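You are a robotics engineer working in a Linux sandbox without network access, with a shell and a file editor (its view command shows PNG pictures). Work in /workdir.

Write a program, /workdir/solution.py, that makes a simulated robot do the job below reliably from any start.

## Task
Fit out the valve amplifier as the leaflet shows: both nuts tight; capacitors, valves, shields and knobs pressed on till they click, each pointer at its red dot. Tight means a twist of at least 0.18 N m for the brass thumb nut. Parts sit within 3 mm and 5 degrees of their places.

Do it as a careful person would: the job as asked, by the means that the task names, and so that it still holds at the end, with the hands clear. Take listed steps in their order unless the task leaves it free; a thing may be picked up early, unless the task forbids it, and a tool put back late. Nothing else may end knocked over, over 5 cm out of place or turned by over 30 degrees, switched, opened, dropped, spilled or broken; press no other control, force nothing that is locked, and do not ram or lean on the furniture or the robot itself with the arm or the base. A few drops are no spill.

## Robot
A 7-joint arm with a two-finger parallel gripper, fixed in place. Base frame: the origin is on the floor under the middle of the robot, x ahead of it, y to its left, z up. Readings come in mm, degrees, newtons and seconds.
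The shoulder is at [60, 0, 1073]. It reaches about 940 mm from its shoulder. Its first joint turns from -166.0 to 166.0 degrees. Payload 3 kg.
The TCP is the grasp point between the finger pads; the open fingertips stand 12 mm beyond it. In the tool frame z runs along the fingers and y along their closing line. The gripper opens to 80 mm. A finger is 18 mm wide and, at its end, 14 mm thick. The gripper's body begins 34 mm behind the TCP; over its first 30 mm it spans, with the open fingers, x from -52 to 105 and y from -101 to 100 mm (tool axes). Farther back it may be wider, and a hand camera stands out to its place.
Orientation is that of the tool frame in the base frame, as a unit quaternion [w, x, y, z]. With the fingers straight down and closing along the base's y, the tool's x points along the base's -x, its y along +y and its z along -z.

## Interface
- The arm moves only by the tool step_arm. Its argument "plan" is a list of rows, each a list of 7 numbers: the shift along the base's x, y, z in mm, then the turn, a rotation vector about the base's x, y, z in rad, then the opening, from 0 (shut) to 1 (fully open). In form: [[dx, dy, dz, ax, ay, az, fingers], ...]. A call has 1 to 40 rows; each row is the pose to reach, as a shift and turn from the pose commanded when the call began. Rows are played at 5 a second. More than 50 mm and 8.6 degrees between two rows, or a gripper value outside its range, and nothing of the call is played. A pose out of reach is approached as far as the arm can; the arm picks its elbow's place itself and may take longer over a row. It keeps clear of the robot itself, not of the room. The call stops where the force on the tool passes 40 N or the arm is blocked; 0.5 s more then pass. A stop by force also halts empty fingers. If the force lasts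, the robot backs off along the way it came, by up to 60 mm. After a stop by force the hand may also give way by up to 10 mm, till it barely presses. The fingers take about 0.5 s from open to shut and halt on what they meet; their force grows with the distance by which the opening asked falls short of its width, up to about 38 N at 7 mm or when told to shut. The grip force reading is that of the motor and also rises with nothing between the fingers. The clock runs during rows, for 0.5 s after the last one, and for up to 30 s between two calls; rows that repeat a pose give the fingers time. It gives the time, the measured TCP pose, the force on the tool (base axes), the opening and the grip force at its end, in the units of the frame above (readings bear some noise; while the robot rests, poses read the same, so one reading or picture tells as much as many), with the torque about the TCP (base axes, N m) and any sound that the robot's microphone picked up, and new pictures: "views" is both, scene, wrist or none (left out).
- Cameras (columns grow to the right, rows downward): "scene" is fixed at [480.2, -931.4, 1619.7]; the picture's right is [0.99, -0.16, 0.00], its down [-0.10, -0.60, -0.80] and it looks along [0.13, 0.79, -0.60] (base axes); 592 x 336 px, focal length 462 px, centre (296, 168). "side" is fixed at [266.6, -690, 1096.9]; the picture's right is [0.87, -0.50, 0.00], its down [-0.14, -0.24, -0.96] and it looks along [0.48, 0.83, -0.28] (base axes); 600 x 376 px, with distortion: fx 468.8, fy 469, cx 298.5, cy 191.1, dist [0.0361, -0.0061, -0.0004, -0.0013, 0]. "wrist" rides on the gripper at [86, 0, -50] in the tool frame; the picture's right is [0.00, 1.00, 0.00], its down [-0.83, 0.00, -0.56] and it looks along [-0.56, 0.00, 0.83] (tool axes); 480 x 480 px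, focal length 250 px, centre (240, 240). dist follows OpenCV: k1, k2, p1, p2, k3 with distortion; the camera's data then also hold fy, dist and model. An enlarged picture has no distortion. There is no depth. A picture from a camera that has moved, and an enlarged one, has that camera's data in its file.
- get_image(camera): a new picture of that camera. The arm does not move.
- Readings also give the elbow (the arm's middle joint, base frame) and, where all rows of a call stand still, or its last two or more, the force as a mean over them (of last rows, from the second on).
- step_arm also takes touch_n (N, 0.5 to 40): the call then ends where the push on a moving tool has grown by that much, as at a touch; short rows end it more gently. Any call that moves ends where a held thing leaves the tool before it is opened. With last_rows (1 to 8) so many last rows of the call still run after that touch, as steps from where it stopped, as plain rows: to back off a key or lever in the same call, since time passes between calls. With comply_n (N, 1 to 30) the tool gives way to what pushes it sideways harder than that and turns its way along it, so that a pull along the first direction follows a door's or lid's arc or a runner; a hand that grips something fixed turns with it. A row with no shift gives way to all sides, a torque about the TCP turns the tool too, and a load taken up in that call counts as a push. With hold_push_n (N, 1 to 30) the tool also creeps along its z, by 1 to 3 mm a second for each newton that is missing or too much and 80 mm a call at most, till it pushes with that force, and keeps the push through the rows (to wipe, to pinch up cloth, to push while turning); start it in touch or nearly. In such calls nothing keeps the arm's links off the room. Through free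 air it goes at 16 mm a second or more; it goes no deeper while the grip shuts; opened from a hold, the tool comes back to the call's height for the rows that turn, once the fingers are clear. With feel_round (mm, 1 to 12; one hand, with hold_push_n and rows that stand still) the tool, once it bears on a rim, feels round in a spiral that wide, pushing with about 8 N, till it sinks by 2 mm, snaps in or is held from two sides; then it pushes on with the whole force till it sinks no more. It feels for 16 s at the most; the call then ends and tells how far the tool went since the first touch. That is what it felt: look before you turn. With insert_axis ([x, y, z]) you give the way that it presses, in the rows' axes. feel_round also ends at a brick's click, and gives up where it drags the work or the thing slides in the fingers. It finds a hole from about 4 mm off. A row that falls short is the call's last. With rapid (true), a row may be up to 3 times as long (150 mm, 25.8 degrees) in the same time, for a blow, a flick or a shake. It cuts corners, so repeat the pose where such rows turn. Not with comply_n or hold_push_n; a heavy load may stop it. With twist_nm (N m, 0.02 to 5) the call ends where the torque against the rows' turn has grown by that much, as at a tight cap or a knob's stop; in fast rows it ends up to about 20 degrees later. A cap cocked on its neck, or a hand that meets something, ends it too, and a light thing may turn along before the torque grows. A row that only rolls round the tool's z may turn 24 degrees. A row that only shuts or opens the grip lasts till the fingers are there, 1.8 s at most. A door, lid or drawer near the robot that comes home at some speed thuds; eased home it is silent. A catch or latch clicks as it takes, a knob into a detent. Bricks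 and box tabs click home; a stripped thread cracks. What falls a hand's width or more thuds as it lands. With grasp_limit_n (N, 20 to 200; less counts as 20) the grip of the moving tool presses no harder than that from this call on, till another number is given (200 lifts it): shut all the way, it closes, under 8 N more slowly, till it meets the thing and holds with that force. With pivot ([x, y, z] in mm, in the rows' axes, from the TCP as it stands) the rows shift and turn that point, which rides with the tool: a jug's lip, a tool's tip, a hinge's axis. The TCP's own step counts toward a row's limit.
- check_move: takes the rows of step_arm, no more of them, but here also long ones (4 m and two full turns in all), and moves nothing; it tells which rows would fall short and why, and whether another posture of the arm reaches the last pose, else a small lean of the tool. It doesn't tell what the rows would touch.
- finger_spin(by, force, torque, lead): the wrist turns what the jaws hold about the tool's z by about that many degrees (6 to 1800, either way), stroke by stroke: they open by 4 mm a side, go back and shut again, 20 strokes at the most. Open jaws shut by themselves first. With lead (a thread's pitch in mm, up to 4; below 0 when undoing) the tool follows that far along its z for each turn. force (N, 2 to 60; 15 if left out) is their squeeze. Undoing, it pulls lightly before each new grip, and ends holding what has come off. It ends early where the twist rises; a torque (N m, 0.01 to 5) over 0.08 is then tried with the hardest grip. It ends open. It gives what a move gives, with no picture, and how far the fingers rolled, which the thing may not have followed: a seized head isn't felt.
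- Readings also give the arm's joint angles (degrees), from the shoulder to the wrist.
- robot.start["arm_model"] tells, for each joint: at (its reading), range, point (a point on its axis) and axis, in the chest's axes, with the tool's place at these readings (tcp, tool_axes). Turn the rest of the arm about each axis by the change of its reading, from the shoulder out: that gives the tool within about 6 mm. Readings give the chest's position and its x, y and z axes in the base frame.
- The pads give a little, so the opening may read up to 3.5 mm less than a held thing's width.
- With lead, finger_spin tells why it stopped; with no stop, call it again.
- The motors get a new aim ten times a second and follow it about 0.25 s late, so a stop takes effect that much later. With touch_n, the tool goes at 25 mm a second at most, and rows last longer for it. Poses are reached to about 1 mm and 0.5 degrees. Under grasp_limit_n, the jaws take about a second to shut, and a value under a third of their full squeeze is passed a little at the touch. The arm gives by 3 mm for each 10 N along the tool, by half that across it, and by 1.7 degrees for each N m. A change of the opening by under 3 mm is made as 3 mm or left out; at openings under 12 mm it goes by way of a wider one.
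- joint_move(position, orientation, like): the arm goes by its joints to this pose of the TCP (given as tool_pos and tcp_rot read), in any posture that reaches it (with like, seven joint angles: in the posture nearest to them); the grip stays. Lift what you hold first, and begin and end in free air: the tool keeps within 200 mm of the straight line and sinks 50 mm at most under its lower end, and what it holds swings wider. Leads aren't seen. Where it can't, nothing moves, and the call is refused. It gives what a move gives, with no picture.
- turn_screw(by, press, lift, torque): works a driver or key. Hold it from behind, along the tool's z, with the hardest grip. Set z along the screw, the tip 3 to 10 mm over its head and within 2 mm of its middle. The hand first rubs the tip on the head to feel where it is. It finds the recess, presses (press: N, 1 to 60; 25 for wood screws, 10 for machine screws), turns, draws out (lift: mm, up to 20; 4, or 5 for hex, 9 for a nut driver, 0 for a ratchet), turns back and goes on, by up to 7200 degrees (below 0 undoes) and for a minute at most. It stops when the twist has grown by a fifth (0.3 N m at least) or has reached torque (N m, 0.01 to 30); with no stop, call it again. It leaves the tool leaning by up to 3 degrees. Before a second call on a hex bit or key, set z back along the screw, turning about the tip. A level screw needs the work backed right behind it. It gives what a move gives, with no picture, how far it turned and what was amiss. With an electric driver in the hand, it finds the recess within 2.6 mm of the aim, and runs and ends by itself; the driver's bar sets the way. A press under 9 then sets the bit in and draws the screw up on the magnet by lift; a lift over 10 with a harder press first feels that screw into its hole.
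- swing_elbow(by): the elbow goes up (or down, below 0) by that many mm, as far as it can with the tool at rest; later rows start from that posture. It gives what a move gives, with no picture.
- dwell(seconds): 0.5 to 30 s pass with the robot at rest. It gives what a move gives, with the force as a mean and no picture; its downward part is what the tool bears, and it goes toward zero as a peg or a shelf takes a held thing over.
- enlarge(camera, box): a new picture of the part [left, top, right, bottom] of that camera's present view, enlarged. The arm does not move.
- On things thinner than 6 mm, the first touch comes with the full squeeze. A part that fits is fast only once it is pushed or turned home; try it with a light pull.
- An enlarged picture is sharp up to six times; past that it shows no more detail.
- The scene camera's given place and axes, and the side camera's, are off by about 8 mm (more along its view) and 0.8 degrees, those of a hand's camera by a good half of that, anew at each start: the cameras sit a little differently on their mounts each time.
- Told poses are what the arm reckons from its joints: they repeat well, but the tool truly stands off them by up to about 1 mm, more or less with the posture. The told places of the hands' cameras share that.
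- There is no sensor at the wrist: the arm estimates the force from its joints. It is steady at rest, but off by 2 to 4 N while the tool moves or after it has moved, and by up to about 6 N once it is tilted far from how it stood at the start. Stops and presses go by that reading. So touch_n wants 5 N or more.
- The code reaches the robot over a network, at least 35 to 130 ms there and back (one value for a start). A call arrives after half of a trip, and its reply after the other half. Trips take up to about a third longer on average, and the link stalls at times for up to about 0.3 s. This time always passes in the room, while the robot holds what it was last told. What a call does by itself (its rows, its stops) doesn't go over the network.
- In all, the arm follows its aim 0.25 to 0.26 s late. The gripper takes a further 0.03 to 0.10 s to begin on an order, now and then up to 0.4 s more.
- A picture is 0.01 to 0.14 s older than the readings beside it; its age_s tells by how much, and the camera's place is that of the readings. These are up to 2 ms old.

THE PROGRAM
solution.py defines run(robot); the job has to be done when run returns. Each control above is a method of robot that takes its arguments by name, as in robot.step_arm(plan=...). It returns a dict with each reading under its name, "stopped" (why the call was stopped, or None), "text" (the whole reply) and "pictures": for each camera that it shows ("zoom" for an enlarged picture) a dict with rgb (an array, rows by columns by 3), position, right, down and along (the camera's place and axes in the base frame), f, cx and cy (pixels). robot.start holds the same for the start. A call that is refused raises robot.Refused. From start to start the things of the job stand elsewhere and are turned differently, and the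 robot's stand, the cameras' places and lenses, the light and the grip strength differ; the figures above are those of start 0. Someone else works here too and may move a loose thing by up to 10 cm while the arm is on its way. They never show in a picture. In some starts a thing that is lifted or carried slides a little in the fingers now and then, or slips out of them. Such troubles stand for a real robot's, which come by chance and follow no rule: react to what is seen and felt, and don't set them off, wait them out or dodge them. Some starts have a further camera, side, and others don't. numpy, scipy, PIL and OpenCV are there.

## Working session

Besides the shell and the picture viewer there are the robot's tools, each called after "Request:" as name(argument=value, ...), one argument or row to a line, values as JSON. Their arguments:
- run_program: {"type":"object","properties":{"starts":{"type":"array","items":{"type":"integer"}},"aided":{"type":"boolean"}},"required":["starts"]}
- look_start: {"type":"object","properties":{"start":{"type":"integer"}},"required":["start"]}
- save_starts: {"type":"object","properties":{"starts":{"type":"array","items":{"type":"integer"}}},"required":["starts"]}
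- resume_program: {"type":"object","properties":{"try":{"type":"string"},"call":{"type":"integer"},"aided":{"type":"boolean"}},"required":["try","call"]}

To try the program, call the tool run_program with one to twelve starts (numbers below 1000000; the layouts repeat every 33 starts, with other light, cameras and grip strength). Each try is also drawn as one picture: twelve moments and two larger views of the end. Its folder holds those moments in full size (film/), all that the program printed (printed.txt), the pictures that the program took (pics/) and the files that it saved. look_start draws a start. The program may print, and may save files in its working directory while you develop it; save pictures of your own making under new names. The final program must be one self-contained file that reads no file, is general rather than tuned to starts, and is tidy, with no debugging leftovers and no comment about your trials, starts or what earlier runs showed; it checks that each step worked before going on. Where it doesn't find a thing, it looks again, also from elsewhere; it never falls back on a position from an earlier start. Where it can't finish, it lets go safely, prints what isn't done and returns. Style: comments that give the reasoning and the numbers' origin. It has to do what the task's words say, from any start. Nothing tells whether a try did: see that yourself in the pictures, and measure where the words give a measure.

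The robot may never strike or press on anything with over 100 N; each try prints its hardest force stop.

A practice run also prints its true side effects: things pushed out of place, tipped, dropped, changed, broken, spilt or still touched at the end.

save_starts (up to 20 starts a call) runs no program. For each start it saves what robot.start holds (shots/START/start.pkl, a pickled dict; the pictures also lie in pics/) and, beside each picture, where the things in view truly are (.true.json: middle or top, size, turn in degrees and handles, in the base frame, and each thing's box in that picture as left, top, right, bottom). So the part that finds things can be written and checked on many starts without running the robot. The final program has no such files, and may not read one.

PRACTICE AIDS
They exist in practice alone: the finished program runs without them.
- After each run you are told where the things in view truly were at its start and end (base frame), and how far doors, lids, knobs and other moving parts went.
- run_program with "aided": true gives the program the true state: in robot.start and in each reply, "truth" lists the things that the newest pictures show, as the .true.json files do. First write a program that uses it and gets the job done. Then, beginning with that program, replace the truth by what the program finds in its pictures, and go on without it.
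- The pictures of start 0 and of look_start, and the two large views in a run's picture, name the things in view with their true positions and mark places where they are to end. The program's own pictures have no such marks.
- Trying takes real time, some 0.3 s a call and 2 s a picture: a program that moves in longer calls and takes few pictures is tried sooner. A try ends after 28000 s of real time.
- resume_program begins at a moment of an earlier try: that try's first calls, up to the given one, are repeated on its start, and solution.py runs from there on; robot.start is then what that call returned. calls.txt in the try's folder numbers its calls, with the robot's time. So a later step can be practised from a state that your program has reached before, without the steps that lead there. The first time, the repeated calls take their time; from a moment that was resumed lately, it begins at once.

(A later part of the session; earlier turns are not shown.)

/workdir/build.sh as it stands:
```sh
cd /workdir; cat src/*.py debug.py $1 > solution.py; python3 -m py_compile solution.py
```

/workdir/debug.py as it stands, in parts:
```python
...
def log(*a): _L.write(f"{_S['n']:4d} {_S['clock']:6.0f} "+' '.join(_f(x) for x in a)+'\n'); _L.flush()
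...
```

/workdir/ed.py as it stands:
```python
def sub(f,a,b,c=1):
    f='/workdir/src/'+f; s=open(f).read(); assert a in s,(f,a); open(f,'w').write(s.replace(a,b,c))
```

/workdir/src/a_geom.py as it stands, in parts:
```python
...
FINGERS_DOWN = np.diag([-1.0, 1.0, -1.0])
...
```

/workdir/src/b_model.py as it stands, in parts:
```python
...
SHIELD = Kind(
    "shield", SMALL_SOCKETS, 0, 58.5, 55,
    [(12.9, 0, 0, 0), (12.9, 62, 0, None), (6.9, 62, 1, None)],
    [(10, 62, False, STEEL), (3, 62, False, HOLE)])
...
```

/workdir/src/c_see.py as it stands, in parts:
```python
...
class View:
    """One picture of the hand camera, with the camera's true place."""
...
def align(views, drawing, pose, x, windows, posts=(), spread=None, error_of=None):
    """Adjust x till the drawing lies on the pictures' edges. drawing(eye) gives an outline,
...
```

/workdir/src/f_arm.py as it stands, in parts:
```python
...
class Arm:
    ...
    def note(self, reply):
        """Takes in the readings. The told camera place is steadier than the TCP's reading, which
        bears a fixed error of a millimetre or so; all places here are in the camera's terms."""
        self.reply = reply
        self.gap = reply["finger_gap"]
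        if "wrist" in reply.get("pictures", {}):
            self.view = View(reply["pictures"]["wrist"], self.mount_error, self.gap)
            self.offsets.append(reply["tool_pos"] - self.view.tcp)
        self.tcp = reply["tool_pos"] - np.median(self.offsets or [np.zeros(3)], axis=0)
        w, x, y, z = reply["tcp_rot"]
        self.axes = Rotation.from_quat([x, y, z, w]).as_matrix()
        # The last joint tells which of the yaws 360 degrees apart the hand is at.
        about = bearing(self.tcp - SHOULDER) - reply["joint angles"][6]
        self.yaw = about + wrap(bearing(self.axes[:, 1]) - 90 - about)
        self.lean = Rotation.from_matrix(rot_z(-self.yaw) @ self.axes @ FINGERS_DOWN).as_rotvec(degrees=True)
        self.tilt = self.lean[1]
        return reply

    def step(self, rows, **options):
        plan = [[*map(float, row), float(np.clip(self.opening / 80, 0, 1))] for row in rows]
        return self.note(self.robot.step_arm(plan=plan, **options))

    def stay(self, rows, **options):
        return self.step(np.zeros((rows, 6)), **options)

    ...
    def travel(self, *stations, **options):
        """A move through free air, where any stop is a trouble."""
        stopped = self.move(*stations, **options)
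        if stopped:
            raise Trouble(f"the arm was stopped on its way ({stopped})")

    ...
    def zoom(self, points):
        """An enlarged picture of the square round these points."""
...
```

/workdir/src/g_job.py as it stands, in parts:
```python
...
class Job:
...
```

Request:
resume_program(
  try="017_start2",
  call=309,
)

```text
start 2: the program crashed; ended at 874 s after 3 calls; force stops 0; side effects: none; picture: runs/018_start2/film.png
truly, at the start (base frame, mm): amplifier chassis middle [667.0, 12.0, 794.0], turned -90.0 degrees; ring transformer middle [755.0, -248.0, 763.0], turned -92.0 degrees; clamp disc middle [675.0, -246.0, 749.0], turned -92.0 degrees; ring transformer middle [752.0, -352.0, 763.0], turned -92.0 degrees; clamp disc middle [672.0, -350.0, 749.0], turned -92.0 degrees; small valve middle [616.0, 402.0, 773.0], turned -90.0 degrees; valve shield middle [548.0, 402.0, 776.0], turned -90.0 degrees; small valve middle [616.0, 330.0, 773.0], turned -90.0 degrees; valve shield middle [548.0, 330.0, 776.0], turned -90.0 degrees; small valve middle [616.0, 258.0, 773.0], turned -90.0 degrees; valve shield middle [548.0, 258.0, 776.0], turned -90.0 degrees; rectifier valve middle [684.0, 402.0, 791.0], turned -90.0 degrees; power valve middle [684.0, 330.0, 786.0], turned -90.0 degrees; power valve middle [684.0, 258.0, 786.0], turned -90.0 degrees; can capacitor middle [752.0, 402.0, 770.0], turned -90.0 degrees; can capacitor middle [752.0, 258.0, 770.0], turned -90.0 degrees
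truly, at the end (base frame, mm): amplifier chassis middle [667.0, 13.0, 794.0], turned -90.0 degrees; ring transformer middle [728.0, -101.0, 810.0], turned -81.0 degrees; clamp disc middle [728.0, -102.0, 832.0], turned -165.0 degrees; ring transformer middle [726.0, 128.0, 810.0], turned -54.0 degrees; clamp disc middle [726.0, 129.0, 832.0], turned -55.0 degrees; small valve middle [600.0, 137.0, 822.0], turned -162.0 degrees; valve shield middle [548.0, 402.0, 776.0], turned -90.0 degrees; small valve middle [600.0, 84.0, 822.0], turned -162.0 degrees; valve shield middle [548.0, 330.0, 776.0], turned -90.0 degrees; small valve middle [601.0, 31.0, 822.0], turned -97.0 degrees; valve shield middle [548.0, 258.0, 776.0], turned -90.0 degrees; rectifier valve middle [663.0, 87.0, 840.0], turned -126.0 degrees; power valve middle [663.0, 13.0, 834.0], turned -127.0 degrees; power valve middle [664.0, -62.0, 835.0], turned -118.0 degrees; can capacitor middle [730.0, 46.0, 822.0], turned -80.0 degrees; can capacitor middle [732.0, -16.0, 818.0], turned -108.0 degrees
Traceback (most recent call last):
  File "solution.py", line 1267, in run
    try: _run(_S['robot'])
         ~~~~^^^^^^^^^^^^^
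  File "solution.py", line 1283, in _run
    v=arm.zoom([part.foot+[x,y,z] for x in(-22,22) for y in(-22,22) for z in(0,62)])
  File "solution.py", line 664, in zoom
    told = View({**self.plain_picture(), "rgb": np.zeros((1, 1, 3))}, self.mount_error, self.gap)
                   ~~~~~~~~~~~~~~~~~~^^
  File "solution.py", line 674, in plain_picture
    return dict(self.robot.start["pictures"]["wrist"], position=self.tcp + self.axes @ MOUNT_AT,
                ~~~~~~~~~~~~~~~~~~~~~~~~~~~~^^^^^^^^^
KeyError: 'wrist'
```

```bash
cd /workdir; cat runs/018_start2/log.txt | cut -c1-200
```

```text
   3    874 Traceback (most recent call last):
  File "solution.py", line 1267, in run
    try: _run(_S['robot'])
         ~~~~^^^^^^^^^^^^^
  File "solution.py", line 1283, in _run
    v=arm.zoom([part.foot+[x,y,z] for x in(-22,22) for y in(-22,22) for z in(0,62)])
  File "solution.py", line 664, in zoom
    told = View({**self.plain_picture(), "rgb": np.zeros((1, 1, 3))}, self.mount_error, self.gap)
                   ~~~~~~~~~~~~~~~~~~^^
  File "solution.py", line 674, in plain_picture
    return dict(self.robot.start["pictures"]["wrist"], position=self.tcp + self.axes @ MOUNT_AT,
                ~~~~~~~~~~~~~~~~~~~~~~~~~~~~^^^^^^^^^
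KeyError: 'wrist'
```

```bash
cd /workdir && python3 - <<'EOF'
from ed import sub
sub('f_arm.py','''            self.view = View(reply["pictures"]["wrist"], self.mount_error, self.gap)
''','''            self.picture = reply["pictures"]["wrist"]
            self.view = View(self.picture, self.mount_error, self.gap)
''')
sub('f_arm.py','dict(self.robot.start["pictures"]["wrist"], position','dict(self.picture, position')
EOF
sh build.sh tmp/e2.py
```

```text
(no output)
```

Request:
resume_program(
  try="017_start2",
  call=309,
)

```text
start 2: the program ran to its end; ended at 1336 s after 334 calls; force stops 0; side effects: none; picture: runs/019_start2/film.png
truly, at the start (base frame, mm): amplifier chassis middle [667.0, 12.0, 794.0], turned -90.0 degrees; ring transformer middle [755.0, -248.0, 763.0], turned -92.0 degrees; clamp disc middle [675.0, -246.0, 749.0], turned -92.0 degrees; ring transformer middle [752.0, -352.0, 763.0], turned -92.0 degrees; clamp disc middle [672.0, -350.0, 749.0], turned -92.0 degrees; small valve middle [616.0, 402.0, 773.0], turned -90.0 degrees; valve shield middle [548.0, 402.0, 776.0], turned -90.0 degrees; small valve middle [616.0, 330.0, 773.0], turned -90.0 degrees; valve shield middle [548.0, 330.0, 776.0], turned -90.0 degrees; small valve middle [616.0, 258.0, 773.0], turned -90.0 degrees; valve shield middle [548.0, 258.0, 776.0], turned -90.0 degrees; rectifier valve middle [684.0, 402.0, 791.0], turned -90.0 degrees; power valve middle [684.0, 330.0, 786.0], turned -90.0 degrees; power valve middle [684.0, 258.0, 786.0], turned -90.0 degrees; can capacitor middle [752.0, 402.0, 770.0], turned -90.0 degrees; can capacitor middle [752.0, 258.0, 770.0], turned -90.0 degrees
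truly, at the end (base frame, mm): amplifier chassis middle [667.0, 13.0, 794.0], turned -90.0 degrees; ring transformer middle [728.0, -101.0, 810.0], turned -81.0 degrees; clamp disc middle [728.0, -102.0, 832.0], turned -165.0 degrees; ring transformer middle [726.0, 128.0, 810.0], turned -54.0 degrees; clamp disc middle [726.0, 129.0, 832.0], turned -55.0 degrees; small valve middle [600.0, 137.0, 822.0], turned -162.0 degrees; valve shield middle [548.0, 402.0, 776.0], turned -90.0 degrees; small valve middle [600.0, 84.0, 822.0], turned -162.0 degrees; valve shield middle [546.0, 332.0, 776.0], turned -97.0 degrees; small valve middle [601.0, 31.0, 822.0], turned -97.0 degrees; valve shield middle [548.0, 258.0, 776.0], turned -90.0 degrees; rectifier valve middle [663.0, 87.0, 840.0], turned -126.0 degrees; power valve middle [663.0, 13.0, 834.0], turned -127.0 degrees; power valve middle [664.0, -62.0, 835.0], turned -118.0 degrees; can capacitor middle [730.0, 46.0, 822.0], turned -80.0 degrees; can capacitor middle [732.0, -16.0, 818.0], turned -108.0 degrees
```

```bash
cd /workdir; cat runs/019_start2/log.txt | cut -c1-200
```

```text
   8    879 full 55 25.50 37.30 False [-0.93  0.37  0.28 -0.78  0.07] 0.97 open 39.50 [1.0, -0.3, -0.9]
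  16    891 full 55 25.60 37.50 False [-1.48  0.12  0.4  -0.44  0.26] 0.97 open 39.50 [0.4, -1.0, 0.7]
  24    902 full 55 25.30 37.30 False [-0.54  0.27  0.24  0.19  0.08] 0.96 open 40.30 [0.0, 0.3, -1.1]
  32    913 full 55 26.00 37.10 False [-0.88  0.28  0.31  0.12  0.27] 0.97 open 40.10 [1.2, -0.3, 0.4]
  40    924 full 55 26.00 36.80 False [-0.85  0.25  0.29  0.47  0.05] 0.99 open 40.10 [0.0, -0.9, -1.9]
  48    934 full 55 24.90 36.60 False [-1.03  0.25  0.25  0.43  0.56] 0.97 open 39.90 [1.7, -0.5, -0.9]
  56    945 full 55 25.50 37.60 False [-0.64  0.34  0.12 -0.61  0.19] 0.95 open 40.50 [-0.3, 0.4, -0.8]
  64    956 full 55 25.50 36.90 False [-0.85  0.31  0.05 -0.29  0.11] 1.00 open 39.50 [0.7, -0.4, -1.3]
  72    967 limit 55 25.50 18.20 False [-0.97  0.29  0.15  0.07  0.33] 0.96 open 40.50 [0.2, -0.4, 0.5]
  80    980 limit 55 25.10 18.40 False [-0.86  0.24  0.07 -0.13  0.28] 0.95 open 40.10 [0.7, 0.3, 0.9]
  88    991 limit 55 26.00 18.60 False [-0.39  0.3   0.09 -0.13 -0.04] 0.93 open 40.10 [-0.6, -0.2, -0.4]
  96   1004 limit 55 25.80 18.10 False [-0.8   0.28  0.14 -0.01  0.3 ] 0.98 open 39.70 [0.8, -0.8, -1.0]
 104   1015 limit 55 25.80 18.80 False [-0.73  0.3  -0.18  0.45  0.29] 0.97 open 39.90 [-0.3, 0.0, -0.6]
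 112   1026 limit 55 26.00 18.30 False [-0.95  0.27 -0.01  0.33  0.21] 0.92 open 40.10 [-0.3, -1.1, -0.1]
 120   1038 limit 55 25.30 18.60 False [-0.91  0.31  0.04 -0.2   0.75] 0.98 open 40.30 [-1.3, 0.9, -1.9]
 128   1049 limit 55 25.10 18.30 False [-0.09  0.29 -0.02 -0.02 -0.31] 0.98 open 40.10 [0.6, -1.0, 0.2]
 137   1062 staged 55 25.30 17.60 False [-1.05  0.29  0.27  0.17  0.31] 0.96 open 40.30 [0.7, -0.4, -1.3]
 146   1074 staged 55 25.80 18.50 False [-0.73  0.31 -0.18  0.21 -0.17] 0.96 open 39.70 [1.1, -1.2, -1.0]
 155   1085 staged 55 25.80 18.30 False [-0.55  0.29 -0.01  0.33 -0.06] 0.96 open 39.90 [-0.2, 0.0, -0.5]
 164   1097 staged 55 26.00 17.90 False [-0.47  0.3   0.13 -0.27  0.09] 0.94 open 40.10 [-0.8, -0.4, -0.2]
 173   1109 staged 55 25.50 18.80 False [-0.46  0.29 -0.05  0.09  0.14] 0.94 open 39.50 [0.1, 0.3, 0.7]
 182   1120 staged 55 25.50 18.40 False [-0.66  0.28  0.02 -0.01 -0.  ] 0.94 open 40.50 [-0.8, -0.5, -0.5]
 191   1132 staged 55 26.00 18.90 False [-0.53  0.27 -0.18  0.55 -0.08] 0.92 open 40.10 [1.2, -1.0, -1.0]
 200   1144 staged 55 25.60 18.20 False [-0.48  0.29 -0.04  0.32  0.04] 0.95 open 39.70 [-0.8, -0.1, 0.7]
 208   1156 limit 60 25.10 17.70 False [-0.36  0.32 -0.12  0.44 -0.13] 0.98 open 40.10 [-0.4, -1.1, 0.3]
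 216   1168 limit 60 25.50 17.30 False [-0.83  0.26  0.11 -0.42  0.33] 0.99 open 40.50 [-0.6, -0.8, 0.0]
 224   1179 limit 60 25.60 18.00 False [-0.44  0.26 -0.01 -0.37  0.16] 0.95 open 39.50 [-0.5, 0.0, -0.8]
 232   1192 limit 60 25.60 17.60 False [-0.41  0.28 -0.16 -0.22  0.22] 0.95 open 39.50 [-0.2, 0.0, -1.0]
 240   1203 limit 60 25.60 18.00 False [ 0.31  0.33  0.    0.65 -0.41] 0.96 open 39.50 [0.1, -0.5, -1.8]
 248   1214 limit 60 25.30 17.70 False [-0.15  0.28  0.05 -0.4  -0.01] 0.97 open 40.30 [-0.1, -0.3, -0.5]
 256   1226 limit 60 25.60 17.40 False [-1.    0.21 -0.11 -0.68  0.25] 0.97 open 39.50 [-0.9, -0.3, -0.3]
 264   1238 limit 60 24.90 18.50 False [ 0.09  0.35 -0.62  0.35  0.42] 0.91 open 39.90 [0.8, -1.1, 0.3]
 272   1249 limit 48 25.80 18.70 False [-0.49  0.34 -0.29 -0.2   0.06] 0.94 open 39.90 [-0.3, -1.5, -0.1]
 280   1261 limit 48 25.50 18.60 False [-0.71  0.31 -0.02  0.14  0.1 ] 0.95 open 40.50 [0.1, 0.7, 1.0]
 288   1272 limit 48 26.00 19.00 False [-0.11  0.32  0.01 -0.01 -0.09] 0.92 open 40.10 [1.1, -0.9, -0.3]
 296   1285 limit 48 25.30 18.20 False [-0.04  0.3  -0.11  0.09 -0.38] 0.96 open 40.30 [1.3, 0.0, -1.1]
 304   1296 limit 48 26.00 18.00 False [-0.03  0.32  0.09  0.02  0.02] 0.97 open 40.10 [0.5, 0.1, -1.0]
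 312   1308 limit 48 25.80 18.20 False [-1.02  0.33 -0.14 -0.13  0.36] 0.94 open 39.70 [0.1, 0.5, -0.1]
 334   1336 [[-0.1   0.3  -0.5   0.5  -0.3  -0.2  -0.2   0.5   0.3  -1.1   0.2   0.4  -0.2  -0.2   0.2   0.1   0.2  -0.1   0.   -0.4 ]
 [-0.5   0.4  -0.1   0.5   0.   -0.4  -0.2   0.   -0.1   0.4   0.3   0.1  -0.5  -0.4   0.    0.4   0.2   0.   -0.2  -0.1 ]
 [ 0.2  -0.3   0.2   0.4  -0.3   0.3  -0.2  -0.2   0.2  -0.2   0.1  -0.2   0.7  -0.6  -0.4   1.   -0.6  -0.1  -0.1   0.7 ]
 [ 0.    0.   -0.34  0.11 -0.    0.11  0.11  0.11  0.11 -0.34  0.11  0.11 -0.23 -0.23  0.23 -0.23  0.23 -0.23  0.23 -0.23]
 [ 0.11 -0.46  0.    0.34 -0.34  0.    0.    0.    0.11 -0.23  0.11  0.11 -0.11 -0.11  0.23 -0.11  0.23 -0.11  0.23 -0.12]
 [ 0.11 -0.34  0.23 -0.34  0.23 -0.11 -0.11 -0.11  0.34 -0.12 -0.11 -0.11  0.23  0.23 -0.34  0.23 -0.34  0.23  0.34 -0.23]]
```

```bash
cd /workdir && grep -E "^(31[2-6]|34[2-5]) " runs/017_start2/raw.txt | cut -c1-230
cat > tmp/e2.py <<'EOF'
def _run(robot):
    job=Job(robot); arm=job.arm
    arm.mount_error=np.array([1.71,5.76,-7.57,-0.56,0.36,-0.12]); job.deck=np.array([666.86,13.89,791.51,0.83])
    arm.stay(1,views='wrist')
    foot=np.array([547.2,331,745.]); arm.opening=40
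    arm.travel(np.r_[arm.tcp[:2],900]); arm.travel((foot+[0,0,155],0,0)); arm.travel((foot+[0,0,110],0,0),rest=2,views='wrist')
    c=np.zeros(3); t0=arm.view.tcp
    for d in [[0,0,-1.5]]*6+[[0,0,0]]*2+[[.3,0,0]]*4+[[0,-.5,0]]*3+[[-40,30,40],[40,-30,-40],[40,0,0],[-40,0,0]]:
        c=c+d; r=arm.step([[*d,0,0,0]]*3,views='wrist'); v=arm.view
        z=arm.zoom([foot+[x,y,z] for x in(-22,22) for y in(-22,22) for z in(0,62)])
        f,sh=align([z],SHIELD.drawing,level_pose,foot,(3,2,1,.6),[],[3,3,.05])
        log(d,'pos',r['tool_pos']-c-t0,'cam',v.tcp-c-t0,'rot',arm.lean[:2],arm.yaw,'camrot',Rotation.from_matrix(v.tool_axes@FINGERS_DOWN).as_rotvec(degrees=True),'seen',f-foot)
EOF
sh build.sh tmp/e2.py
```

```text
312 874.7 enlarge {'camera': 'wrist', 'box': [149, 160, 321, 332]} None FNone TNone gNone jNone ['2.79 times; it has an f, cx and cy of its own']
313 876.3 step_arm {} [548.7, 257.8, 826.8] F[0.4, -0.4, -0.7] T[0.08, 0.09, 0.16] g39.5 j[18.4, 24.4, 8.9, 126.5, -7.3, 29.6, 0.1] []
314 879.1 step_arm {'touch_n': 7} [548.5, 258.1, 800.3] F[1.5, -0.2, -1.1] T[0.1, 0.26, 0.05] g39.5 j[19.0, 28.0, 8.1, 125.8, -8.4, 26.7, 0.8] []
315 880.5 step_arm {} [548.5, 258.1, 800.3] F[1.5, 0.0, -1.1] T[0.1, 0.26, 0.05] g25.1 j[19.0, 28.0, 8.1, 125.8, -8.3, 26.7, 0.8] []
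316 880.5 enlarge {'camera': 'wrist', 'box': [132, 195, 338, 401]} None FNone TNone gNone jNone ['2.33 times; it has an f, cx and cy of its own']
342 925.9 step_arm {} [547.9, 402.0, 826.9] F[0.3, 0.0, -1.1] T[-0.01, 0.07, 0.08] g39.3 j[26.3, 33.6, 13.1, 112.2, -12.6, 30.6, 3.0] ['stops so far: 1, the hardest at 40 N']
343 928.8 step_arm {'touch_n': 7} [548.7, 402.1, 800.7] F[-0.3, 0.9, 0.5] T[0.05, 0.02, 0.23] g39.3 j[27.4, 36.8, 11.8, 111.6, -13.9, 27.9, 4.0] ['stops so far: 1, the hardest at 40 N']
344 930.2 step_arm {} [548.7, 402.1, 801.0] F[-1.6, 2.0, 2.5] T[0.14, 0.08, 0.16] g25.1 j[27.2, 36.8, 11.9, 111.6, -13.8, 27.9, 3.8] ['stops so far: 1, the hardest at 40 N']
345 930.2 enlarge {'camera': 'wrist', 'box': [126, 185, 338, 397]} None FNone TNone gNone jNone ['2.26 times; it has an f, cx and cy of its own']
```

Request:
resume_program(
  try="017_start2",
  call=309,
)

```text
start 2: the program crashed; ended at 896 s after 35 calls; force stops 0; side effects: none; picture: runs/020_start2/film.png
truly, at the start (base frame, mm): amplifier chassis middle [667.0, 12.0, 794.0], turned -90.0 degrees; ring transformer middle [755.0, -248.0, 763.0], turned -92.0 degrees; clamp disc middle [675.0, -246.0, 749.0], turned -92.0 degrees; ring transformer middle [752.0, -352.0, 763.0], turned -92.0 degrees; clamp disc middle [672.0, -350.0, 749.0], turned -92.0 degrees; small valve middle [616.0, 402.0, 773.0], turned -90.0 degrees; valve shield middle [548.0, 402.0, 776.0], turned -90.0 degrees; small valve middle [616.0, 330.0, 773.0], turned -90.0 degrees; valve shield middle [548.0, 330.0, 776.0], turned -90.0 degrees; small valve middle [616.0, 258.0, 773.0], turned -90.0 degrees; valve shield middle [548.0, 258.0, 776.0], turned -90.0 degrees; rectifier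 valve middle [684.0, 402.0, 791.0], turned -90.0 degrees; power valve middle [684.0, 330.0, 786.0], turned -90.0 degrees; power valve middle [684.0, 258.0, 786.0], turned -90.0 degrees; can capacitor middle [752.0, 402.0, 770.0], turned -90.0 degrees; can capacitor middle [752.0, 258.0, 770.0], turned -90.0 degrees
truly, at the end (base frame, mm): amplifier chassis middle [667.0, 13.0, 794.0], turned -90.0 degrees; ring transformer middle [728.0, -101.0, 810.0], turned -81.0 degrees; clamp disc middle [728.0, -102.0, 832.0], turned -165.0 degrees; ring transformer middle [726.0, 128.0, 810.0], turned -54.0 degrees; clamp disc middle [726.0, 129.0, 832.0], turned -55.0 degrees; small valve middle [600.0, 137.0, 822.0], turned -162.0 degrees; valve shield middle [548.0, 402.0, 776.0], turned -90.0 degrees; small valve middle [600.0, 84.0, 822.0], turned -162.0 degrees; valve shield middle [548.0, 330.0, 776.0], turned -90.0 degrees; small valve middle [601.0, 31.0, 822.0], turned -97.0 degrees; valve shield middle [548.0, 258.0, 776.0], turned -90.0 degrees; rectifier valve middle [663.0, 87.0, 840.0], turned -126.0 degrees; power valve middle [663.0, 13.0, 834.0], turned -127.0 degrees; power valve middle [664.0, -62.0, 835.0], turned -118.0 degrees; can capacitor middle [730.0, 46.0, 822.0], turned -80.0 degrees; can capacitor middle [732.0, -16.0, 818.0], turned -108.0 degrees
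Traceback (most recent call last):
  File "solution.py", line 1268, in run
    try: _run(_S['robot'])
         ~~~~^^^^^^^^^^^^^
  File "solution.py", line 1279, in _run
    c=c+d; r=arm.step([[*d,0,0,0]]*3,views='wrist'); v=arm.view
             ~~~~~~~~^^^^^^^^^^^^^^^^^^^^^^^^^^^^^^
  File "solution.py", line 617, in step
    return self.note(self.robot.step_arm(plan=plan, **options))
                     ~~~~~~~~~~~~~~~~~~~^^^^^^^^^^^^^^^^^^^^^^
  File "solution.py", line 1257, in g
    r=f(**kw); _S['n']+=1; _S['clock']=r.get('clock',_S['clock'])
Refused: row 1 steps farther than a row can; nothing moved
```

```bash
cd /workdir; cat runs/020_start2/log.txt | cut -c12-200
```

```text
 [0, 0, -1.5] pos [ 1.23 -1.6   0.4 ] cam [ 0.1  -0.08  0.11] rot [-0.23 -0.23] 0.23 camrot [-0.17 -0.21  0.24] seen [ 0.22  0.42 -0.03]
 [0, 0, -1.5] pos [ 1.53 -1.8   0.4 ] cam [ 0.28 -0.09  0.07] rot [-0.23 -0.23] 0.23 camrot [-0.19 -0.18  0.25] seen [ 0.21  0.45 -0.04]
 [0, 0, -1.5] pos [ 1.53 -1.3  -0.2 ] cam [ 0.31  0.   -0.39] rot [-0.23 -0.23] 0.23 camrot [-0.19 -0.21  0.24] seen [ 0.28  0.54 -0.04]
 [0, 0, -1.5] pos [ 1.33 -1.5   0.1 ] cam [0.2  0.1  0.11] rot [-0.23 -0.23] 0.23 camrot [-0.19 -0.21  0.24] seen [ 0.16  0.64 -0.04]
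 [0, 0, -1.5] pos [ 1.63 -1.5  -0.1 ] cam [ 0.19  0.12 -0.31] rot [-0.23 -0.23] 0.23 camrot [-0.18 -0.19  0.25] seen [ 0.14  0.66 -0.04]
 [0, 0, -1.5] pos [ 1.53 -1.6  -0.  ] cam [ 0.29  0.1  -0.21] rot [-0.23 -0.23] 0.23 camrot [-0.19 -0.19  0.24] seen [ 0.24  0.64 -0.06]
 [0, 0, 0] pos [ 1.53 -1.6   0.1 ] cam [ 0.3  0.1 -0.1] rot [-0.23 -0.23] 0.23 camrot [-0.19 -0.2   0.24] seen [ 0.25  0.63 -0.04]
 [0, 0, 0] pos [ 1.53 -1.6   0.1 ] cam [ 0.3  0.1 -0.1] rot [-0.23 -0.23] 0.23 camrot [-0.19 -0.2   0.24] seen [ 0.26  0.64 -0.05]
 [0.3, 0, 0] pos [ 1.23 -1.6   0.1 ] cam [-0.   0.1 -0.1] rot [-0.23 -0.23] 0.23 camrot [-0.19 -0.2   0.24] seen [ 0.25  0.64 -0.03]
 [0.3, 0, 0] pos [ 0.93 -1.6   0.1 ] cam [-0.3  0.1 -0.1] rot [-0.23 -0.23] 0.23 camrot [-0.19 -0.2   0.24] seen [ 0.27  0.64 -0.04]
 [0.3, 0, 0] pos [ 1.33 -1.   -0.  ] cam [ 0.29  0.45 -0.21] rot [-0.23 -0.23] 0.23 camrot [-0.17 -0.19  0.26] seen [ 0.35  0.47 -0.03]
 [0.3, 0, 0] pos [ 1.03 -1.    0.1 ] cam [-0.    0.45 -0.1 ] rot [-0.23 -0.23] 0.23 camrot [-0.17 -0.2   0.26] seen [ 0.36  0.47 -0.03]
 [0, -0.5, 0] pos [ 1.73 -1.2   0.1 ] cam [ 0.39  0.21 -0.42] rot [-0.23 -0.23] 0.23 camrot [-0.18 -0.19  0.25] seen [-0.1   0.58 -0.06]
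 [0, -0.5, 0] pos [ 1.73 -0.6   0.1 ] cam [ 0.39  0.72 -0.42] rot [-0.23 -0.23] 0.23 camrot [-0.18 -0.19  0.25] seen [-0.08  0.56 -0.07]
 [0, -0.5, 0] pos [ 1.63 -1.6  -0.  ] cam [ 0.59 -0.22 -0.52] rot [-0.23 -0.23] 0.23 camrot [-0.18 -0.19  0.22] seen [ 0.14  0.31 -0.06]
 Traceback (most recent call last):
ution.py", line 1268, in run
un(_S['robot'])
~~^^^^^^^^^^^^^
ution.py", line 1279, in _run
r=arm.step([[*d,0,0,0]]*3,views='wrist'); v=arm.view
  ~~~~~~~~^^^^^^^^^^^^^^^^^^^^^^^^^^^^^^
ution.py", line 617, in step
self.note(self.robot.step_arm(plan=plan, **options))
          ~~~~~~~~~~~~~~~~~~~^^^^^^^^^^^^^^^^^^^^^^
ution.py", line 1257, in g
w); _S['n']+=1; _S['clock']=r.get('clock',_S['clock'])
t/tools/robot_link.py", line 68, in call
self._answer()
~~~~~~~~~~~~^^
t/tools/robot_link.py", line 54, in _answer
efused(got["refused"])
w 1 steps farther than a row can; nothing moved
```

```bash
cd /workdir && ls && wc -l src/*.py debug.py && cat build.sh && cat debug.py && cat src/a_geom.py src/b_model.py
```

```text
__pycache__
build.sh
debug.py
dev.py
ed.py
kv.py
lib0.py
mont.py
pics
pr.sh
runs
shots
solution.py
src
start0
sumlog.py
t1.py
t10.py
t2.py
t3.py
t4.py
t5.py
t6.py
t7.py
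t8.py
t9.py
tmp
vis0.py
   38 src/a_geom.py
  134 src/b_model.py
  205 src/c_see.py
  155 src/d_find.py
   47 src/e_hand.py
  101 src/f_arm.py
  555 src/g_job.py
   35 debug.py
 1270 total
cd /workdir; cat src/*.py debug.py $1 > solution.py; python3 -m py_compile solution.py

# ---- development only ----
import pickle, traceback
np.set_printoptions(precision=2,suppress=True,linewidth=200)
_L=open('log.txt','w'); _K=[]; _S=dict(n=0,clock=0,truth={})
def _f(a):
    if isinstance(a,(float,np.floating)): return f'{a:.2f}'
    return str(a)
def log(*a): _L.write(f"{_S['n']:4d} {_S['clock']:6.0f} "+' '.join(_f(x) for x in a)+'\n'); _L.flush()
def keep(tag,view=None,**kw):
    if view is not None:
        kw['view']={k:(v.astype(np.uint8) if k=='rgb' else v) for k,v in view.__dict__.items() if k!='maps'}
    _K.append(dict(tag=tag,n=_S['n'],truth=_S.get('last'),**kw))
def spy():
    r=_S['robot'].get_image(camera='scene')
    if r.get('truth'): keep('truth')
class _Spy:
    def __init__(s,r): s._r=r; s.start=r.start; s.Refused=r.Refused; s._raw=open('raw.txt','w')
    def __getattr__(s,name):
        f=getattr(s._r,name)
        def g(**kw):
            r=f(**kw); _S['n']+=1; _S['clock']=r.get('clock',_S['clock'])
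            t=[l for l in r['text'].split('\n') if not l.startswith(('clock','tool_pos','tcp_rot','wrist_force','ft_torque','finger_gap','gripper_force','joint','elbow','chest','truth','mean force'))]
            s._raw.write(f"{_S['n']} {_S['clock']} {name} { {k:v for k,v in kw.items() if k!='plan'} } {r.get('tool_pos')} F{r.get('wrist_force')} T{r.get('ft_torque')} g{r.get('finger_gap')} j{r.get('joint angles')} {t}\n"); s._raw.flush()
            if 'heard' in r['text'] and 'snap' not in r['text']: log('HEARD',t)
            if 'out of reach' in r['text']: log('REACH',t)
            if r.get('truth'): _S['last']=r['truth']
            return r
        return g
_run=run
def run(robot):
    _S['robot']=_Spy(robot)
    try: _run(_S['robot'])
    except Exception: log(traceback.format_exc()); raise
    finally: pickle.dump(_K,open('keep.pkl','wb'))
import math
import re
from dataclasses import dataclass

import cv2
import numpy as np
from scipy import ndimage
from scipy.optimize import least_squares
from scipy.spatial.transform import Rotation

# ---------------------------------------------------------------------------------------------
# Geometry. Lengths are in mm, angles in degrees, forces in N.
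# ---------------------------------------------------------------------------------------------

UP = np.array([0.0, 0.0, 1.0])
FINGERS_DOWN = np.diag([-1.0, 1.0, -1.0])


def turn(rotvec):
    return Rotation.from_rotvec(rotvec, degrees=True).as_matrix()


def rot_z(angle):
    return turn([0, 0, angle])


def wrap(angle):
    return (angle + 180) % 360 - 180


def bearing(v):
    return math.degrees(math.atan2(v[1], v[0]))


def hand_axes(yaw, tilt=0.0):
    """Tool axes. At yaw 0 the camera is on the robot's side of the fingers. The tilt is about
    the closing line, so the pads stay upright; above 0 it raises the camera."""
    return rot_z(yaw) @ turn([0, tilt, 0]) @ FINGERS_DOWN


# ---------------------------------------------------------------------------------------------
# The things, measured in enlarged pictures. A shape is a turned profile, see outline(); an edge
# sign of 1 says brighter outside, -1 brighter inside, 0 either.
# ---------------------------------------------------------------------------------------------

# The chassis' frame: origin in the middle of the deck, x from the knobs to the transformers.
DECK_HALF = (100, 160)
CHEEK = 12
DECK_HEIGHT = 52
TRAY_FLOOR = 5
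BOLTS = [(60, -115), (60, 115)]
CLIPS = [(62, -30), (62, 30)]
BLACK_SOCKETS = [(-4, -75), (-4, 0)]
BROWN_SOCKET = [(-4, 75)]
SMALL_SOCKETS = [(-66, 19), (-66, 72), (-66, 125)]
SHAFTS = [(-66, -131), (-66, -83), (-66, -35)]
RED_DOTS = [(x + 18.4, y) for x, y in SHAFTS]
DECK_MARKS = [
    (BOLTS, [(29.6, 0.25, 1, None)]),
    (BLACK_SOCKETS + BROWN_SOCKET, [(16.5, 0, 1, 1), (16.5, 10, 1, None), (9.7, 10, 1, None)]),
    (SMALL_SOCKETS, [(11.1, 0, 0, 0), (11.1, 8, 0, None), (6.2, 8, 1, None)]),
    (RED_DOTS, [(2.1, 0.3, 1, None)]),
]


@dataclass(eq=False)
class Kind:
    """A sort of part. seat and entry are the heights of its foot over the deck when it is home and
    when it first meets its fitting; grip is the height of the TCP over its foot.
    A tint is a ring on the part (radius, height, on its flank?) with the colour
    there, measured against the deck's: least and most brightness, log red/green, log blue/green."""
    name: str
    places: list
    seat: float
    entry: float
    grip: float
    shape: list
    tints: list

    @property
    def height(self):
        return self.shape[-1][1]

    @property
    def radius(self):
        return max(row[0] for row in self.shape)

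    def drawing(self, eye):
        return outline(self.shape, eye, 1.5)


STEEL = (0.5, 1.5, -0.01, 0.08)
DOME = (0.45, 0.8, -0.01, 0.03)
HOLE = (0.0, 0.3, None, None)
TRAY_WOOD = (0.45, 1.0, 0.13, -0.23)
TRANSFORMER = Kind(
    "transformer", BOLTS, 0, 57, 28,
    [(28.9, 0, 1, 1), (29.15, 11.9, -1, 0), (29.2, 24.2, 1, 1), (29, 36.1, 0, None), (4.05, 36.1, 1, None)],
    [(29, 18, True, (0.2, 0.45, 0.55, -0.6)), (12, 36, False, (0.15, 0.75, 0.01, 0.07)),
     (24, 36, False, (0.15, 0.75, 0.01, 0.07))])
DISC = Kind(
    "clamp disc", BOLTS, 36, 57, 13.5,
    [(19.9, 0, 0, 0), (19.95, 8, 0, None), (3.55, 8, 1, None)],
    [(9, 8, False, STEEL), (16, 8, False, STEEL), (0, 8, False, HOLE)])
NUT = Kind(
    "thumb nut", BOLTS, 44, 57, 15,
    [(13.8, 5.1, 0, 0), (14, 14.3, None, None), (13.55, 15, 0, None), (3.3, 15, 1, None)],
    [(9, 15, False, (0.28, 1.0, 0.24, -0.77)), (0, 15, False, HOLE)])
CAPACITOR = Kind(
    "capacitor", CLIPS, 0.5, 12, 46,
    [(12.3, 0.9, 1, 1), (12.45, 39.55, -1, None), (12.45, 42.75, 1, 1), (12.45, 48.75, 0, None),
     (11.2, 50, None, None), (9.45, 50, -1, None)],
    [(12.4, 24, True, (0.2, 0.55, -0.12, 0.4)), (5, 50, False, STEEL)])
POWER_VALVE = Kind(
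    "power valve", BLACK_SOCKETS, 1.5, 10, 62,
    [(14.3, 0, 1, None), (14.3, 5, None, None), (15.4, 7, None, 1), (15.4, 29, None, None),
     (14.5, 30, None, 0), (14.5, 71, None, 0), (9, 79, None, 0), (2, 83, None, None)],
    [(15.4, 15, True, (0.1, 0.38, 0.12, -0.15)), (7, 79, False, DOME)])
RECTIFIER = Kind(
    "rectifier", BROWN_SOCKET, 1.5, 10, 61,
    [(14.3, 0, 1, None), (14.3, 5, None, None), (15.4, 7, None, 1), (15.4, 29, None, None),
     (14, 32, None, 0), (18.3, 55, None, 0), (13.5, 81, None, 0), (8, 89, None, 0), (2, 93, None, None)],
    [(15.4, 18, True, (0.2, 0.45, 0.42, -0.38)), (7, 89, False, DOME)])
SMALL_VALVE = Kind(
    "small valve", SMALL_SOCKETS, 1.5, 8, 40,
    [(10.9, 0, 1, 1), (10.9, 5, None, None), (10.3, 7, None, 0), (10.3, 46, None, 0), (6, 53, None, 0),
     (1.5, 57, None, None)],
    [(9.5, 3.5, True, (0.1, 0.55, None, None)), (5, 53, False, DOME)])
SHIELD = Kind(
    "shield", SMALL_SOCKETS, 0, 58.5, 55,
    [(12.9, 0, 0, 0), (12.9, 62, 0, None), (6.9, 62, 1, None)],
    [(10, 62, False, STEEL), (3, 62, False, HOLE)])
KNOB = Kind(
    "knob", SHAFTS, 3.5, 17, 20,
    [(11.9, 0, 1, 1), (11.9, 13.1, 1, None), (11.9, 14.3, -1, 1), (11.95, 18.5, 0, None), (10.5, 20, 0, None)],
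    [(7.5, 20, False, (0.25, 0.7, 0.9, 0.0))])
# In the leaflet's order.
KINDS = [TRANSFORMER, DISC, NUT, CAPACITOR, POWER_VALVE, RECTIFIER, SMALL_VALVE, SHIELD, KNOB]


@dataclass(eq=False)
class Part:
    kind: Kind
    foot: np.ndarray

    @property
    def post(self):
        return (*self.foot, self.foot[2] + self.kind.height, self.kind.radius + 1)

    def surface(self):
        return shape_surface(self.kind.shape) + self.foot


def shape_surface(shape):
    """Points all over a turned shape, some 3 mm apart."""
    rings = []
    for (r0, z0, *_), (r1, z1, *_) in zip(shape, [*shape[1:], (0, shape[-1][1])]):
        for t in np.arange(0, 1, 3 / max(3, math.hypot(r1 - r0, z1 - z0))):
            r, z = r0 + t * (r1 - r0), z0 + t * (z1 - z0)
            a = np.linspace(0, 2 * np.pi, max(4, int(2 * r)), endpoint=False)
            rings.append(np.c_[r * np.cos(a), r * np.sin(a), z + 0 * a])
    return np.concatenate(rings)


def chassis_surface():
    """Points over the bare chassis: deck, cheeks (3 mm proud of it) and fittings."""
    x, y = np.meshgrid(np.linspace(-1, 1, 41) * DECK_HALF[0], np.linspace(-1, 1, 69) * (DECK_HALF[1] + CHEEK))
    points = [np.c_[x.ravel(), y.ravel(), 3.0 * (abs(y.ravel()) > DECK_HALF[1])]]
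    for places, radius, height in ((BOLTS, 3, 57), (CLIPS, 15, 12), (BLACK_SOCKETS + BROWN_SOCKET, 16.5, 10),
                                   (SMALL_SOCKETS, 11, 8), (SHAFTS, 3, 17)):
        points += [shape_surface([(radius, 0), (radius, height)]) + [*place, 0] for place in places]
    return np.concatenate(points)
```

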